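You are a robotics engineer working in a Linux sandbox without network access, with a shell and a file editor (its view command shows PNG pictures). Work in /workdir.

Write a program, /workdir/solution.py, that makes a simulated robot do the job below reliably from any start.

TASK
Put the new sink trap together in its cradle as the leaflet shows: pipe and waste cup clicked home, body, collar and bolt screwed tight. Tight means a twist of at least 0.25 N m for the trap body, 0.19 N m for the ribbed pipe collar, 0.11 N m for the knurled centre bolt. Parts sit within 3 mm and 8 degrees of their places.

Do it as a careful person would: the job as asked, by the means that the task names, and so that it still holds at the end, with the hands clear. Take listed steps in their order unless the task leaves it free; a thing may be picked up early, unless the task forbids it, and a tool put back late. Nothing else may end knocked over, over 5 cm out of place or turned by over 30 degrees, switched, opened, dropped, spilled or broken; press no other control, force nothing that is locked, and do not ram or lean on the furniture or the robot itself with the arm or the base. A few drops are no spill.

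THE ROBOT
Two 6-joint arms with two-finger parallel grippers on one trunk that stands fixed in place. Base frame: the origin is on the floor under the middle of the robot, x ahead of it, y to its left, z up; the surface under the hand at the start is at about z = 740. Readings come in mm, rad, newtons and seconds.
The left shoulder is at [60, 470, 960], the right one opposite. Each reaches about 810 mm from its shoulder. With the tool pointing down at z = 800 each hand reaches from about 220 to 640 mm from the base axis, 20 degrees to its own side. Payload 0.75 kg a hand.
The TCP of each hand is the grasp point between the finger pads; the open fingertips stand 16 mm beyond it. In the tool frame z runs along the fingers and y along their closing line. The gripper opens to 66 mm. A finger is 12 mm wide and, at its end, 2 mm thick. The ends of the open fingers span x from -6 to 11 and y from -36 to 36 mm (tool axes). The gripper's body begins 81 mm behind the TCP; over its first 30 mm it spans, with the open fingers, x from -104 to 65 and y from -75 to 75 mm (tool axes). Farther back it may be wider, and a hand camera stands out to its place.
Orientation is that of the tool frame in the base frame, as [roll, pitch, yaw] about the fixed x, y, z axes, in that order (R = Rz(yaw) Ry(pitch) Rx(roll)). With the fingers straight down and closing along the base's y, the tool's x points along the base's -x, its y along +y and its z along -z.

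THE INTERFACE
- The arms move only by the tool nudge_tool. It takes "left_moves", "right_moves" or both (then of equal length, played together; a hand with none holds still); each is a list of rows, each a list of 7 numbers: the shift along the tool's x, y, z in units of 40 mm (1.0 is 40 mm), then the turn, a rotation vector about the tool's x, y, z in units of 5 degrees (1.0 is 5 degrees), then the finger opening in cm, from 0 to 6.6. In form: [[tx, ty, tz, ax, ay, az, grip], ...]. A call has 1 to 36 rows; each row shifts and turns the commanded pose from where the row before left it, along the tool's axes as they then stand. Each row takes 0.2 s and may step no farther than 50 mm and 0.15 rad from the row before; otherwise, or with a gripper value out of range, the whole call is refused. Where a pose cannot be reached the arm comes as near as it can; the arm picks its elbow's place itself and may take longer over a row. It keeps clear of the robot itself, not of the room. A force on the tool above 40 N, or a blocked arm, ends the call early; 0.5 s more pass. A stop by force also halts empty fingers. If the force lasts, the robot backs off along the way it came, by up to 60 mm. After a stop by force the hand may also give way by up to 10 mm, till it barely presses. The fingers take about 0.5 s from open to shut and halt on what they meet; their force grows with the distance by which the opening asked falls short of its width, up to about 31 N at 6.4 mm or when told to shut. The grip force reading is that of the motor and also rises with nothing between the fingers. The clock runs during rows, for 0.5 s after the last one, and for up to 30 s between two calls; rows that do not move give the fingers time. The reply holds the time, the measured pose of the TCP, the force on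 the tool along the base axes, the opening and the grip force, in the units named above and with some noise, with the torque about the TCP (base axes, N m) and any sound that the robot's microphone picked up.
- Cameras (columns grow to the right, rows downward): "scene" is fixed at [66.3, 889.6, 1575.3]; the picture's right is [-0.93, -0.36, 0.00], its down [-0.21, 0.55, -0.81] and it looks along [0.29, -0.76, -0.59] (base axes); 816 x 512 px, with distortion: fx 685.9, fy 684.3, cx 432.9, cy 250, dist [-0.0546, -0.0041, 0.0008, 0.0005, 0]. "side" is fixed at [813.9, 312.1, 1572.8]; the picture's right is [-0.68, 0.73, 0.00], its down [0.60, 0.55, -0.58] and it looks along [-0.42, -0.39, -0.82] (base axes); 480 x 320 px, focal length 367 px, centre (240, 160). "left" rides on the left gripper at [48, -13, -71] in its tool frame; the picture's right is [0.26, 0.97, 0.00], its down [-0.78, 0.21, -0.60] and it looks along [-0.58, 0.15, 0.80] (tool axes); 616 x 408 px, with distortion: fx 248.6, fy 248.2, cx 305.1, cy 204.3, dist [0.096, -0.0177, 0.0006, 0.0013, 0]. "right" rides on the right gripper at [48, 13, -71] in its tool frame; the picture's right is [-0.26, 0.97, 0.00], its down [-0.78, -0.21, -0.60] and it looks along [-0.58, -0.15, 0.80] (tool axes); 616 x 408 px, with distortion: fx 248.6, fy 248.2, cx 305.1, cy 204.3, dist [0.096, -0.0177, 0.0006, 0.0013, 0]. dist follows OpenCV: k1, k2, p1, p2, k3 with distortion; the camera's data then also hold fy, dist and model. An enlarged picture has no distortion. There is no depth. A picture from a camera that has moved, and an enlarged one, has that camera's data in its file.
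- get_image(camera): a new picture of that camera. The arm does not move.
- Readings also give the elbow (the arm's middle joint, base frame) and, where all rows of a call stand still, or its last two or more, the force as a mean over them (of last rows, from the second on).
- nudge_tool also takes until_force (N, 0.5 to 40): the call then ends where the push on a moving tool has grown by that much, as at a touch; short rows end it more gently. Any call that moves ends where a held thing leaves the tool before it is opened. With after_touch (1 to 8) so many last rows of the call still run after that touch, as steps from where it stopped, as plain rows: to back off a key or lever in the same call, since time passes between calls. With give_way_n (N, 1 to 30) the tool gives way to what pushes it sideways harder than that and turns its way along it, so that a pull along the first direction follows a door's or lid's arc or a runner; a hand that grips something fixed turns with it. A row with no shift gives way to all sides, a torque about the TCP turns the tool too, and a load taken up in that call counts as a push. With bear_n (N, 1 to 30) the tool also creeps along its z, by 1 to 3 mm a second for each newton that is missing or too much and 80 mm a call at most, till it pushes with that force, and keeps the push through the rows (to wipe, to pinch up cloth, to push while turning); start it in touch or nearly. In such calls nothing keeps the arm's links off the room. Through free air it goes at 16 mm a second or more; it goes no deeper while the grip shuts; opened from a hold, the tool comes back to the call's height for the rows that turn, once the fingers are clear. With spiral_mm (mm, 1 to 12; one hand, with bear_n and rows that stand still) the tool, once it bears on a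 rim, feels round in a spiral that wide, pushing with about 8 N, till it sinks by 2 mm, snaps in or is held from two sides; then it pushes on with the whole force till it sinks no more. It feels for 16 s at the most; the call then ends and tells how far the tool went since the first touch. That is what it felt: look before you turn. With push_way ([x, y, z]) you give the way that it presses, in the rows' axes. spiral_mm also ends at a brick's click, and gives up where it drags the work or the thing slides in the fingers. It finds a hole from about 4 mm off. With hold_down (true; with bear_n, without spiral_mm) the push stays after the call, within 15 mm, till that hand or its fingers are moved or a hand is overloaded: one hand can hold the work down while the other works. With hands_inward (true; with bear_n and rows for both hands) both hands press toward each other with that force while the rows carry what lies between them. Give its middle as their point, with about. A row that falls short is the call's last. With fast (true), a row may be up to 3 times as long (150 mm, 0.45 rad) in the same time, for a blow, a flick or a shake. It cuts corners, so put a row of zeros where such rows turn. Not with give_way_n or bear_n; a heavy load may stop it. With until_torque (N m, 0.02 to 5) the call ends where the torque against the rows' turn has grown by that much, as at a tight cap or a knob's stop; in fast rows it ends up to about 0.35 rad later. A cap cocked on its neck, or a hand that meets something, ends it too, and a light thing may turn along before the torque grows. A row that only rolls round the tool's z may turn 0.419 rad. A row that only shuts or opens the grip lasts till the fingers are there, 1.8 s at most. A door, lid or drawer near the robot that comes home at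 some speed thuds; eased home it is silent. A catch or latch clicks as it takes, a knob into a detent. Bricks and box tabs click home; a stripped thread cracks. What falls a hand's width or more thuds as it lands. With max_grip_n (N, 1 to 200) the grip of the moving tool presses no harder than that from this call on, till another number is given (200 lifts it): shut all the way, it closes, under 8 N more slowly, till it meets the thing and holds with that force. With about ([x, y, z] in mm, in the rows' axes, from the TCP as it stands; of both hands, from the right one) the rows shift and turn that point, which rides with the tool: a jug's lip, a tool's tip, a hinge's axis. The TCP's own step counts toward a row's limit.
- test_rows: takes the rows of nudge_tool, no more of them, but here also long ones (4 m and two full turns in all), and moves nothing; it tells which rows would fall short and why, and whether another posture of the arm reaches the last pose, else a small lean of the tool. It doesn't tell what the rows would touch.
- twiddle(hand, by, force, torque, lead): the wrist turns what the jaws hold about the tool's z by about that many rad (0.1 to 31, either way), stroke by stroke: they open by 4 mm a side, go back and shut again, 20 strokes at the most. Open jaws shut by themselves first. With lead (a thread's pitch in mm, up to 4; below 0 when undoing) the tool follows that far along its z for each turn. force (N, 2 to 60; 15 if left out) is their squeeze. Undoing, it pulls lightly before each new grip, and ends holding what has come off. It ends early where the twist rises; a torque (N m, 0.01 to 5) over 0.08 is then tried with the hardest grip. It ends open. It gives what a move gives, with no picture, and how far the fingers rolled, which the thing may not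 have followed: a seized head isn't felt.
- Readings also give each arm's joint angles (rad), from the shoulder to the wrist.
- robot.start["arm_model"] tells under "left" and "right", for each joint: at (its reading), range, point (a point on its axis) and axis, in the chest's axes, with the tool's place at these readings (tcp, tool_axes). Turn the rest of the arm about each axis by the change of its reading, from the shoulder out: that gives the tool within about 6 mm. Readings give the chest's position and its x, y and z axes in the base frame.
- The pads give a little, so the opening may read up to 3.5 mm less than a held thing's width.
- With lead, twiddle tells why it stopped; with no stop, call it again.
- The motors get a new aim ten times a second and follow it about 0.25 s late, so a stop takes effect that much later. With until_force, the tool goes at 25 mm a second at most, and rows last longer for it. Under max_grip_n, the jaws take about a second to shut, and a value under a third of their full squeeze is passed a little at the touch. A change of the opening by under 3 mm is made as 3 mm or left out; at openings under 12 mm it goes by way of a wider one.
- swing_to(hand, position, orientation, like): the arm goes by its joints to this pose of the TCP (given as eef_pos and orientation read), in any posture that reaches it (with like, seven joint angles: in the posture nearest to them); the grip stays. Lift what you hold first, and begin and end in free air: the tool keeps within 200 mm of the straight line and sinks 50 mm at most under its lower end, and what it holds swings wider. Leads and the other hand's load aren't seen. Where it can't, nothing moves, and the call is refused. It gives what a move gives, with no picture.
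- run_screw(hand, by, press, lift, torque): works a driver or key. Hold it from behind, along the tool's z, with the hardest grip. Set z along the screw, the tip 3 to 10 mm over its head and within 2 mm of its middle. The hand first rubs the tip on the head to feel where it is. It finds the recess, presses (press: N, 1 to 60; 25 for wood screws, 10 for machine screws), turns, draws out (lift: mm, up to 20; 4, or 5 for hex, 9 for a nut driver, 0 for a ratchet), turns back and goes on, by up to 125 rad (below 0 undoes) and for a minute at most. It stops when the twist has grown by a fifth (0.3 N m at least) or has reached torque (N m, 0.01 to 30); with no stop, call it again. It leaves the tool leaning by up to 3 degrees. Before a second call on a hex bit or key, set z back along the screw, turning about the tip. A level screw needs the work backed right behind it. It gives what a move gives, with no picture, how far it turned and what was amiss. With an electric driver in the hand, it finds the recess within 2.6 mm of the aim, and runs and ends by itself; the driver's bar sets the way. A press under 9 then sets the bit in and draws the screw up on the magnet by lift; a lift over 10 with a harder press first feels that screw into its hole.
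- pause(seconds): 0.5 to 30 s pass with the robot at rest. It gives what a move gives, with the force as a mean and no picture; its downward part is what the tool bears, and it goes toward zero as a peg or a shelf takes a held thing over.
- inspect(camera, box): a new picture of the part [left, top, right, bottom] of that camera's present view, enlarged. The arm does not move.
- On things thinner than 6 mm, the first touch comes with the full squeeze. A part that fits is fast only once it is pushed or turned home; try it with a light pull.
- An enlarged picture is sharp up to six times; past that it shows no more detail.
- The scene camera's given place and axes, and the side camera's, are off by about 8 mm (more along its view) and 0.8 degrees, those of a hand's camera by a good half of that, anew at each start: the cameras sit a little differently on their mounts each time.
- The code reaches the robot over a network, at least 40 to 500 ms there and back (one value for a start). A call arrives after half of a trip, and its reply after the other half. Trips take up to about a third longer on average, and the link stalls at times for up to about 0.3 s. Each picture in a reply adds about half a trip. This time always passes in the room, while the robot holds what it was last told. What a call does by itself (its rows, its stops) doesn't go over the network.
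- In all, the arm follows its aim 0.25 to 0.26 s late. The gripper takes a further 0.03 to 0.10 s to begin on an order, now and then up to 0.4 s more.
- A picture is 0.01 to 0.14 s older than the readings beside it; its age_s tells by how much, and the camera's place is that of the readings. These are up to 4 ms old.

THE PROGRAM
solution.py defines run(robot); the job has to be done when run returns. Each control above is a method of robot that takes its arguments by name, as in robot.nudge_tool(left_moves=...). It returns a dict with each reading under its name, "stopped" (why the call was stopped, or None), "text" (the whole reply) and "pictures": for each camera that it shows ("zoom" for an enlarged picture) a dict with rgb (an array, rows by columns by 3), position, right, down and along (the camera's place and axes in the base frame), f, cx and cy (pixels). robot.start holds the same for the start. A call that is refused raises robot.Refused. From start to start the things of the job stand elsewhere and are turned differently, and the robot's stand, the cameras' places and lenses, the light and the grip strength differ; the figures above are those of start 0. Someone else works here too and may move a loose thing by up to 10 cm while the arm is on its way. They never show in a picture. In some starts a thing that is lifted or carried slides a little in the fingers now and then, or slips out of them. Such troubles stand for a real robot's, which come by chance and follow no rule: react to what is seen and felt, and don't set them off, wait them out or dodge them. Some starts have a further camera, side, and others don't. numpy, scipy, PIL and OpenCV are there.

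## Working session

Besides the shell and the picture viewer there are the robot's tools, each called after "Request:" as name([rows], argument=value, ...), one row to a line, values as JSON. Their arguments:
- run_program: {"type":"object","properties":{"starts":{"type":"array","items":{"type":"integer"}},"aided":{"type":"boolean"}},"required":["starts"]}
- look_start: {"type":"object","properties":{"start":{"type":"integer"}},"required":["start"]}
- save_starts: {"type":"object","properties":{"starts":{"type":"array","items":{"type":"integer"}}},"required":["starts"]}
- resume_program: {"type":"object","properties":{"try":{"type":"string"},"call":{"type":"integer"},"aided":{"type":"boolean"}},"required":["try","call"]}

Start 0 reads:
t: 0.0
left_eef_pos: [342.6, 90.7, 1036.7]
left_orientation: [3.131, -0.007, 3.141]
left_contact_force: [-0.1, 0.9, 0.6]
left_ft_torque: [-0.04, 0.0, 0.01]
left_finger_gap: 66.1
left_grip_force: 0.0
left_joint angles: [0.93, 0.421, 0.0, 1.059, 0.0, 1.676, 0.93]
left_elbow: [166.2, 327.9, 1209.0]
right_eef_pos: [313.1, -165.8, 1060.8]
right_orientation: [-3.133, -0.005, -3.14]
right_contact_force: [0.4, -0.2, -0.1]
right_ft_torque: [0.0, -0.04, 0.01]
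right_finger_gap: 66.1
right_grip_force: 0.1
right_joint angles: [0.878, 0.131, 0.0, 1.405, -0.002, 1.618, 0.876]
right_elbow: [123.0, -395.3, 1250.3]
chest position: [-0.1, 0.0, 960.2]
chest axes: [[1.0, 0.0004, 0.0], [-0.0004, 1.0, 0.0], [0.0, 0.0, 1.0]]
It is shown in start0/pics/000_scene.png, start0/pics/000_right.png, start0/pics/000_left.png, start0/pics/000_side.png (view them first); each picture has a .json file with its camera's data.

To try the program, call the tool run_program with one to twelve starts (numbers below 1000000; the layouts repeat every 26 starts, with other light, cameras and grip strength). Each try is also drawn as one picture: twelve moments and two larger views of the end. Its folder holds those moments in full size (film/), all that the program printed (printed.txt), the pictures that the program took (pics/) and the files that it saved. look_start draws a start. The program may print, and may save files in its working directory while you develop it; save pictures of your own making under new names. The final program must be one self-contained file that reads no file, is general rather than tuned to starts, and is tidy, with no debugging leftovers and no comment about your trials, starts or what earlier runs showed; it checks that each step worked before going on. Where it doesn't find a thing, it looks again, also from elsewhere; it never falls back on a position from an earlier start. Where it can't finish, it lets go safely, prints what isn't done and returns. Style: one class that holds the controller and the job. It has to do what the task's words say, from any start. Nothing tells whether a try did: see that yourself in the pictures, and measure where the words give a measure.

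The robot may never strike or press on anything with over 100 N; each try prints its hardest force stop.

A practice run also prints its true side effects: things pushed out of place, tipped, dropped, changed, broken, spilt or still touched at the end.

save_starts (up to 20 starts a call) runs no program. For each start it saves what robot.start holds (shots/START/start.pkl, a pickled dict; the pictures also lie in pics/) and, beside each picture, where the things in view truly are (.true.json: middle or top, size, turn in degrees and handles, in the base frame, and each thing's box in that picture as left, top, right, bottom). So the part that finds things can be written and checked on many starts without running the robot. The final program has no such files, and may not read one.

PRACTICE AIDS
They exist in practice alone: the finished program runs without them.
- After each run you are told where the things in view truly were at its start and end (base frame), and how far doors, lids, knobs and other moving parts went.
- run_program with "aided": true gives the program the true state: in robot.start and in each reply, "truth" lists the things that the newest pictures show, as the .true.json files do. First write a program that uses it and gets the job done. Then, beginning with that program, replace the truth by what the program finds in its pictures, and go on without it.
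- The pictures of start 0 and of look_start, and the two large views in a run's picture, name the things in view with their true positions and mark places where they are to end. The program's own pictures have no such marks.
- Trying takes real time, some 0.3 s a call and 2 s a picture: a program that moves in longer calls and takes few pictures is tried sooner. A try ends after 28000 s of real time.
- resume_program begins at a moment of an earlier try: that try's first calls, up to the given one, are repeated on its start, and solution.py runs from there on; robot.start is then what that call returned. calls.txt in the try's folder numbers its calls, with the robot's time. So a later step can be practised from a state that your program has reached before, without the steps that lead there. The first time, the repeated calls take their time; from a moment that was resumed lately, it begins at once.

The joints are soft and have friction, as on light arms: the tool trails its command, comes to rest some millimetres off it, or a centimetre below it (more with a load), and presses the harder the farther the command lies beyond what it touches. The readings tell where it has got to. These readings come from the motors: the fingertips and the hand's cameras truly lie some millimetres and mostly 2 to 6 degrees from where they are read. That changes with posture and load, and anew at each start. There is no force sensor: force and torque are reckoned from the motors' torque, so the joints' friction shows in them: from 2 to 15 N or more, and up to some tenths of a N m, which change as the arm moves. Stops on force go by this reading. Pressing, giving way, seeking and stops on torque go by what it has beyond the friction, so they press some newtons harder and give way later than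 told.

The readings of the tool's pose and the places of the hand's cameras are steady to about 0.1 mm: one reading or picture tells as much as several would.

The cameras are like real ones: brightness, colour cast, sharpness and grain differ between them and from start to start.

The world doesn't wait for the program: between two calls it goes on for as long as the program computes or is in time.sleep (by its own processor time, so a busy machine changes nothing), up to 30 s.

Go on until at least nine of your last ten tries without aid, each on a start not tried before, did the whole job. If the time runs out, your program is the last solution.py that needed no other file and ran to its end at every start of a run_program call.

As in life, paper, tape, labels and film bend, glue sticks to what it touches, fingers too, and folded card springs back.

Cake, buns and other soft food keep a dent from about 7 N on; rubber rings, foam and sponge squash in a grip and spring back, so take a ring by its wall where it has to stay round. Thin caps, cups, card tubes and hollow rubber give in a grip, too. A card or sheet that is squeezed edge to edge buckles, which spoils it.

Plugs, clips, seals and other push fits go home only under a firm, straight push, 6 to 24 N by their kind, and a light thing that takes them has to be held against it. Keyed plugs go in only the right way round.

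```bash
cd /workdir; ls -laR . | head -50; for f in start0/pics/*.json; do echo $f; cat $f; echo; done; nproc; free -g; python3 -V
```

```text
.:
total 16
drwxr-xr-x  4 agent agent 4096 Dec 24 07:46 .
drwxr-xr-x 22 root  root  4096 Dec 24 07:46 ..
drwxr-xr-x  2 agent agent 4096 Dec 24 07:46 pics
drwxr-xr-x  3 agent agent 4096 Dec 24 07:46 start0

./pics:
total 8
drwxr-xr-x 2 agent agent 4096 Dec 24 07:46 .
drwxr-xr-x 4 agent agent 4096 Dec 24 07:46 ..

./start0:
total 12
drwxr-xr-x 3 agent agent 4096 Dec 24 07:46 .
drwxr-xr-x 4 agent agent 4096 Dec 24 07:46 ..
drwxr-xr-x 2 agent agent 4096 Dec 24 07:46 pics

./start0/pics:
total 1540
drwxr-xr-x 2 agent agent   4096 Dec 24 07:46 .
drwxr-xr-x 3 agent agent   4096 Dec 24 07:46 ..
-rw-r--r-- 1 agent agent    270 Jan  1  1970 000_left.json
-rw-r--r-- 1 agent agent 365698 Jan  1  1970 000_left.png
-rw-r--r-- 1 agent agent    276 Jan  1  1970 000_right.json
-rw-r--r-- 1 agent agent 364807 Jan  1  1970 000_right.png
-rw-r--r-- 1 agent agent    275 Jan  1  1970 000_scene.json
-rw-r--r-- 1 agent agent 536134 Jan  1  1970 000_scene.png
-rw-r--r-- 1 agent agent    196 Jan  1  1970 000_side.json
-rw-r--r-- 1 agent agent 276713 Jan  1  1970 000_side.png
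start0/pics/000_left.json
{"position": [295.3, 76.7, 1107.7], "right": [-0.2582, 0.966, 0.0131], "down": [0.779, 0.2002, 0.5942], "along": [0.5714, 0.1636, -0.8043], "f": 248.6, "cx": 305.1, "cy": 204.3, "fy": 248.2, "dist": [0.096, -0.0177, 0.0006, 0.0013, 0], "model": "radial", "age_s": 0.043}
start0/pics/000_right.json
{"position": [265.9, -152.4, 1132.3], "right": [0.2528, 0.9674, -0.0092], "down": [0.7785, -0.1978, 0.5956], "along": [0.5745, -0.1578, -0.8032], "f": 248.6, "cx": 305.1, "cy": 204.3, "fy": 248.2, "dist": [0.096, -0.0177, 0.0006, 0.0013, 0], "model": "radial", "age_s": 0.046}
start0/pics/000_scene.json
{"position": [66.3, 889.6, 1575.3], "right": [-0.9335, -0.3587, 0.0], "down": [-0.2099, 0.5464, -0.8108], "along": [0.2908, -0.7569, -0.5853], "f": 685.9, "cx": 432.9, "cy": 250.0, "fy": 684.3, "dist": [-0.0546, -0.0041, 0.0008, 0.0005, 0], "model": "radial", "age_s": 0.016}
start0/pics/000_side.json
{"position": [813.9, 312.1, 1572.8], "right": [-0.6801, 0.7331, 0.0], "down": [0.5978, 0.5546, -0.5788], "along": [-0.4244, -0.3936, -0.8154], "f": 366.8, "cx": 240.0, "cy": 160.0, "age_s": 0.044}
2
               total        used        free      shared  buff/cache   available
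Mem:               3           0           3           0           0           3
Swap:              0           0           0
Python 3.13.15
```

View /workdir/start0/pics/000_scene.png

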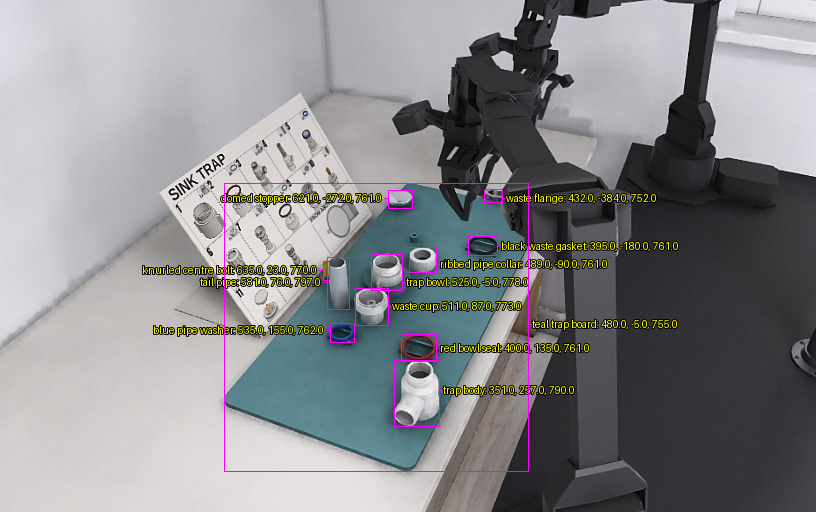

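View /workdir/start0/pics/000_right.png

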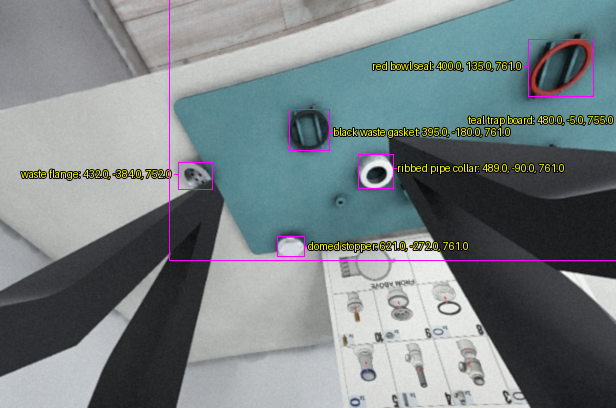

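View /workdir/start0/pics/000_left.png

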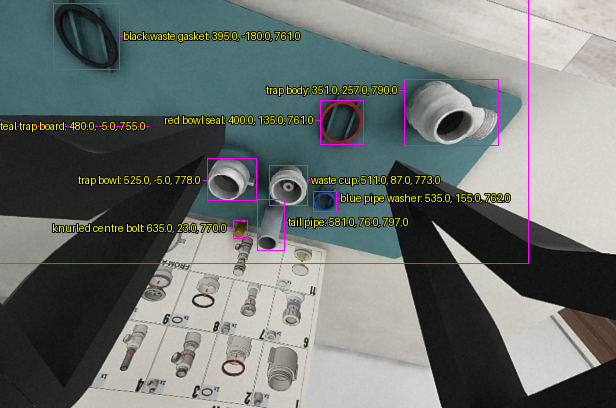

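View /workdir/start0/pics/000_side.png

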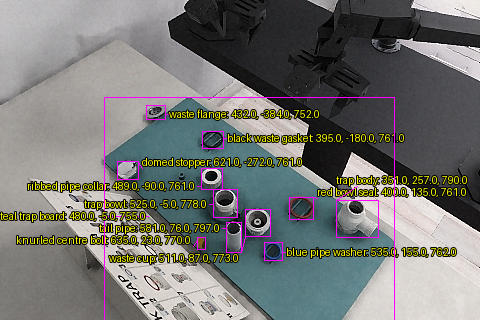

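Request:
save_starts(starts=[0,1,2,3,4,5,6,7,8,9,10,11,12,13,14,15,16,17,18,19])

```text
shots/0: start.pkl, pics/000_scene.true.json, pics/000_right.true.json, pics/000_left.true.json, pics/000_side.true.json
shots/1: start.pkl, pics/000_scene.true.json, pics/000_right.true.json, pics/000_left.true.json, pics/000_side.true.json
shots/2: start.pkl, pics/000_scene.true.json, pics/000_right.true.json, pics/000_left.true.json, pics/000_side.true.json
shots/3: start.pkl, pics/000_scene.true.json, pics/000_right.true.json, pics/000_left.true.json, pics/000_side.true.json
shots/4: start.pkl, pics/000_scene.true.json, pics/000_right.true.json, pics/000_left.true.json, pics/000_side.true.json
shots/5: start.pkl, pics/000_scene.true.json, pics/000_right.true.json, pics/000_left.true.json, pics/000_side.true.json
shots/6: start.pkl, pics/000_scene.true.json, pics/000_right.true.json, pics/000_left.true.json, pics/000_side.true.json
shots/7: start.pkl, pics/000_scene.true.json, pics/000_right.true.json, pics/000_left.true.json, pics/000_side.true.json
shots/8: start.pkl, pics/000_scene.true.json, pics/000_right.true.json, pics/000_left.true.json, pics/000_side.true.json
shots/9: start.pkl, pics/000_scene.true.json, pics/000_right.true.json, pics/000_left.true.json, pics/000_side.true.json
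shots/10: start.pkl, pics/000_scene.true.json, pics/000_right.true.json, pics/000_left.true.json, pics/000_side.true.json
shots/11: start.pkl, pics/000_scene.true.json, pics/000_right.true.json, pics/000_left.true.json, pics/000_side.true.json
shots/12: start.pkl, pics/000_scene.true.json, pics/000_right.true.json, pics/000_left.true.json, pics/000_side.true.json
shots/13: start.pkl, pics/000_scene.true.json, pics/000_right.true.json, pics/000_left.true.json, pics/000_side.true.json
shots/14: start.pkl, pics/000_scene.true.json, pics/000_right.true.json, pics/000_left.true.json, pics/000_side.true.json
shots/15: start.pkl, pics/000_scene.true.json, pics/000_right.true.json, pics/000_left.true.json, pics/000_side.true.json
shots/16: start.pkl, pics/000_scene.true.json, pics/000_right.true.json, pics/000_left.true.json, pics/000_side.true.json
shots/17: start.pkl, pics/000_scene.true.json, pics/000_right.true.json, pics/000_left.true.json, pics/000_side.true.json
shots/18: start.pkl, pics/000_scene.true.json, pics/000_right.true.json, pics/000_left.true.json, pics/000_side.true.json
shots/19: start.pkl, pics/000_scene.true.json, pics/000_right.true.json, pics/000_left.true.json, pics/000_side.true.json
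```

```bash
cd /workdir; ls shots shots/0 shots/0/pics; cat shots/0/pics/*scene.true.json; python3 -c "
import pickle
s=pickle.load(open('shots/0/start.pkl','rb'))
for k,v in s.items():
    if k=='pictures':
        for c,p in v.items(): print(c,{a:(b if a!='rgb' else b.shape) for a,b in p.items()})
    else: print(k,repr(v))
"; pip list 2>/dev/null
```

```text
shots:
0
1
10
11
12
13
14
15
16
17
18
19
2
3
4
5
6
7
8
9

shots/0:
pics
start.pkl

shots/0/pics:
000_left.json
000_left.png
000_left.true.json
000_right.json
000_right.png
000_right.true.json
000_scene.json
000_scene.png
000_scene.true.json
000_side.json
000_side.png
000_side.true.json
{"time_s": 0.0, "things": [{"name": "red bowl seal", "centre": [400.0, 135.0, 761.0], "size": [59.0, 59.0, 4.0], "yaw": -90.0, "tilt": 0, "foot_top_z": [759.0, 763.0], "box": [401, 334, 436, 361]}, {"name": "blue pipe washer", "centre": [535.0, 155.0, 762.0], "size": [40.0, 40.0, 7.0], "yaw": -90.0, "tilt": 0, "foot_top_z": [759.0, 766.0], "box": [330, 323, 354, 342]}, {"name": "black waste gasket", "centre": [395.0, -180.0, 761.0], "size": [59.0, 59.0, 5.0], "yaw": -90.0, "tilt": 0, "foot_top_z": [759.0, 764.0], "box": [468, 236, 497, 255]}, {"name": "waste flange", "centre": [432.0, -384.0, 752.0], "size": [60.0, 60.0, 14.0], "yaw": 83.0, "tilt": 16, "foot_top_z": [736.0, 768.0], "box": [484, 189, 502, 202]}, {"name": "domed stopper", "centre": [621.0, -272.0, 761.0], "size": [54.0, 54.0, 22.0], "yaw": 25.0, "tilt": 0, "foot_top_z": [750.0, 772.0], "box": [388, 190, 412, 208]}, {"name": "trap body", "centre": [351.0, 257.0, 790.0], "size": [88.0, 59.0, 80.0], "yaw": 91.0, "tilt": 0, "foot_top_z": [750.0, 830.0], "box": [394, 360, 439, 426]}, {"name": "tail pipe", "centre": [581.0, 76.0, 797.0], "size": [32.0, 32.0, 95.0], "yaw":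 -137.0, "tilt": 0, "foot_top_z": [750.0, 845.0], "box": [327, 257, 349, 309]}, {"name": "ribbed pipe collar", "centre": [489.0, -90.0, 761.0], "size": [52.0, 52.0, 23.0], "yaw": -108.0, "tilt": 0, "foot_top_z": [750.0, 773.0], "box": [409, 247, 436, 272]}, {"name": "waste cup", "centre": [511.0, 87.0, 773.0], "size": [58.0, 58.0, 47.0], "yaw": -76.0, "tilt": 0, "foot_top_z": [750.0, 797.0], "box": [355, 288, 388, 325]}, {"name": "knurled centre bolt", "centre": [635.0, 23.0, 770.0], "size": [18.0, 18.0, 40.0], "yaw": -77.0, "tilt": 0, "foot_top_z": [750.0, 790.0], "box": [323, 261, 329, 280]}, {"name": "trap bowl", "centre": [525.0, -5.0, 778.0], "size": [76.0, 58.0, 56.0], "yaw": -90.0, "tilt": 0, "foot_top_z": [750.0, 806.0], "box": [371, 254, 402, 290]}, {"name": "teal trap board", "centre": [480.0, -5.0, 755.0], "size": [720.0, 330.0, 30.0], "yaw": -90.0, "tilt": 0, "foot_top_z": [740.0, 770.0], "box": [224, 183, 528, 471]}]}stopped None
text 't: 0.0\nleft_eef_pos: [342.6, 90.7, 1036.7]\nleft_orientation: [3.131, -0.007, 3.141]\nleft_contact_force: [-0.1, 0.9, 0.6]\nleft_ft_torque: [-0.04, 0.0, 0.01]\nleft_finger_gap: 66.1\nleft_grip_force: 0.0\nleft_joint angles: [0.93, 0.421, 0.0, 1.059, 0.0, 1.676, 0.93]\nleft_elbow: [166.2, 327.9, 1209.0]\nright_eef_pos: [313.1, -165.8, 1060.8]\nright_orientation: [-3.133, -0.005, -3.14]\nright_contact_force: [0.4, -0.2, -0.1]\nright_ft_torque: [0.0, -0.04, 0.01]\nright_finger_gap: 66.1\nright_grip_force: 0.1\nright_joint angles: [0.878, 0.131, 0.0, 1.405, -0.002, 1.618, 0.876]\nright_elbow: [123.0, -395.3, 1250.3]\nchest position: [-0.1, 0.0, 960.2]\nchest axes: [[1.0, 0.0004, 0.0], [-0.0004, 1.0, 0.0], [0.0, 0.0, 1.0]]'
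t 0.0
left_eef_pos [342.6, 90.7, 1036.7]
left_orientation [3.131, -0.007, 3.141]
left_contact_force [-0.1, 0.9, 0.6]
left_ft_torque [-0.04, 0.0, 0.01]
left_finger_gap 66.1
left_grip_force 0.0
left_joint angles [0.93, 0.421, 0.0, 1.059, 0.0, 1.676, 0.93]
left_elbow [166.2, 327.9, 1209.0]
right_eef_pos [313.1, -165.8, 1060.8]
right_orientation [-3.133, -0.005, -3.14]
right_contact_force [0.4, -0.2, -0.1]
right_ft_torque [0.0, -0.04, 0.01]
right_finger_gap 66.1
right_grip_force 0.1
right_joint angles [0.878, 0.131, 0.0, 1.405, -0.002, 1.618, 0.876]
right_elbow [123.0, -395.3, 1250.3]
chest position [-0.1, 0.0, 960.2]
chest axes [[1.0, 0.0004, 0.0], [-0.0004, 1.0, 0.0], [0.0, 0.0, 1.0]]
scene {'position': array([  66.3,  889.6, 1575.3]), 'right': array([-0.9335, -0.3587,  0.    ]), 'down': array([-0.2099,  0.5464, -0.8108]), 'along': array([ 0.2908, -0.7569, -0.5853]), 'f': 685.9, 'cx': 432.9, 'cy': 250.0, 'fy': 684.3, 'dist': array([-0.0546, -0.0041,  0.0008,  0.0005,  0.    ]), 'model': 'radial', 'age_s': 0.016, 'rgb': (512, 816, 3)}
right {'position': array([ 265.9, -152.4, 1132.3]), 'right': array([ 0.2528,  0.9674, -0.0092]), 'down': array([ 0.7785, -0.1978,  0.5956]), 'along': array([ 0.5745, -0.1578, -0.8032]), 'f': 248.6, 'cx': 305.1, 'cy': 204.3, 'fy': 248.2, 'dist': array([ 0.096 , -0.0177,  0.0006,  0.0013,  0.    ]), 'model': 'radial', 'age_s': 0.046, 'rgb': (408, 616, 3)}
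left {'position': array([ 295.3,   76.7, 1107.7]), 'right': array([-0.2582,  0.966 ,  0.0131]), 'down': array([0.779 , 0.2002, 0.5942]), 'along': array([ 0.5714,  0.1636, -0.8043]), 'f': 248.6, 'cx': 305.1, 'cy': 204.3, 'fy': 248.2, 'dist': array([ 0.096 , -0.0177,  0.0006,  0.0013,  0.    ]), 'model': 'radial', 'age_s': 0.043, 'rgb': (408, 616, 3)}
side {'position': array([ 813.9,  312.1, 1572.8]), 'right': array([-0.6801,  0.7331,  0.    ]), 'down': array([ 0.5978,  0.5546, -0.5788]), 'along': array([-0.4244, -0.3936, -0.8154]), 'f': 366.8, 'cx': 240.0, 'cy': 160.0, 'age_s': 0.044, 'rgb': (320, 480, 3)}
arm_model {'left': {'at': [0.93096, 0.42132, 0.0, 1.05907, 0.00017, 1.67464, 0.93009], 'range': [[-3.05433, 3.05433], [-1.81514, 1.22173], [0.0, 0.0], [0.03491, 3.10669], [-3.05433, 3.05433], [-1.8326, 2.19911], [-3.05433, 3.05433]], 'point': [[60.0, 470.0, -48.1], [60.0, 470.0, 0.0], [60.0, 470.0, 0.0], [165.7, 328.0, 249.4], [284.6, 168.2, 267.4], [344.1, 88.3, 276.5], [343.2, 89.4, 171.7]], 'axis': [[0.0, 0.0, -1.0], [0.8022, 0.5971, 0.0], [0.0, 0.0, 0.0], [0.8022, 0.5971, 0.0], [-0.5947, 0.7989, -0.0902], [0.8022, 0.5971, -0.0002], [0.0083, -0.0108, 0.9999]], 'slides': [False, False, False, False, False, False, False], 'tcp': [342.5, 90.5, 76.7], 'tool_axes': [[-1.0, 0.0, 0.0075], [0.0001, 0.9999, 0.0108], [-0.0075, 0.0108, -0.9999]]}, 'right': {'at': [0.8772, 0.13003, 0.0, 1.40499, -0.00192, 1.61757, 0.87563], 'range': [[-3.05433, 3.05433], [-1.81514, 1.22173], [0.0, 0.0], [0.03491, 3.10669], [-3.05433, 3.05433], [-1.8326, 2.19911], [-3.05433, 3.05433]], 'point': [[60.0, -470.0, -48.0], [60.0, -470.0, 0.0], [60.0, -470.0, 0.0], [122.6, -394.7, 289.7], [250.4, -241.0, 296.9], [314.3, -164.1, 300.5], [313.7, -165.1, 195.8]], 'axis': [[0.0, 0.0, 1.0], [-0.769, 0.6393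, 0.0], [0.0, 0.0, 0.0], [-0.769, 0.6393, 0.0], [0.6389, 0.7685, 0.0358], [-0.7689, 0.6393, -0.0018], [-0.0056, -0.0096, -0.9999]], 'slides': [False, False, False, False, False, False, False], 'tcp': [313.2, -166.1, 100.8], 'tool_axes': [[-1.0, -0.0008, 0.0048], [-0.0008, 1.0, -0.0096], [-0.0048, -0.0096, -0.9999]]}}
```

Request:
save_starts(starts=[20,21,22,23,24,25])

```text
shots/20: start.pkl, pics/000_scene.true.json, pics/000_right.true.json, pics/000_left.true.json, pics/000_side.true.json
shots/21: start.pkl, pics/000_scene.true.json, pics/000_right.true.json, pics/000_left.true.json, pics/000_side.true.json
shots/22: start.pkl, pics/000_scene.true.json, pics/000_right.true.json, pics/000_left.true.json, pics/000_side.true.json
shots/23: start.pkl, pics/000_scene.true.json, pics/000_right.true.json, pics/000_left.true.json, pics/000_side.true.json
shots/24: start.pkl, pics/000_scene.true.json, pics/000_right.true.json, pics/000_left.true.json, pics/000_side.true.json
shots/25: start.pkl, pics/000_scene.true.json, pics/000_right.true.json, pics/000_left.true.json, pics/000_side.true.json
```

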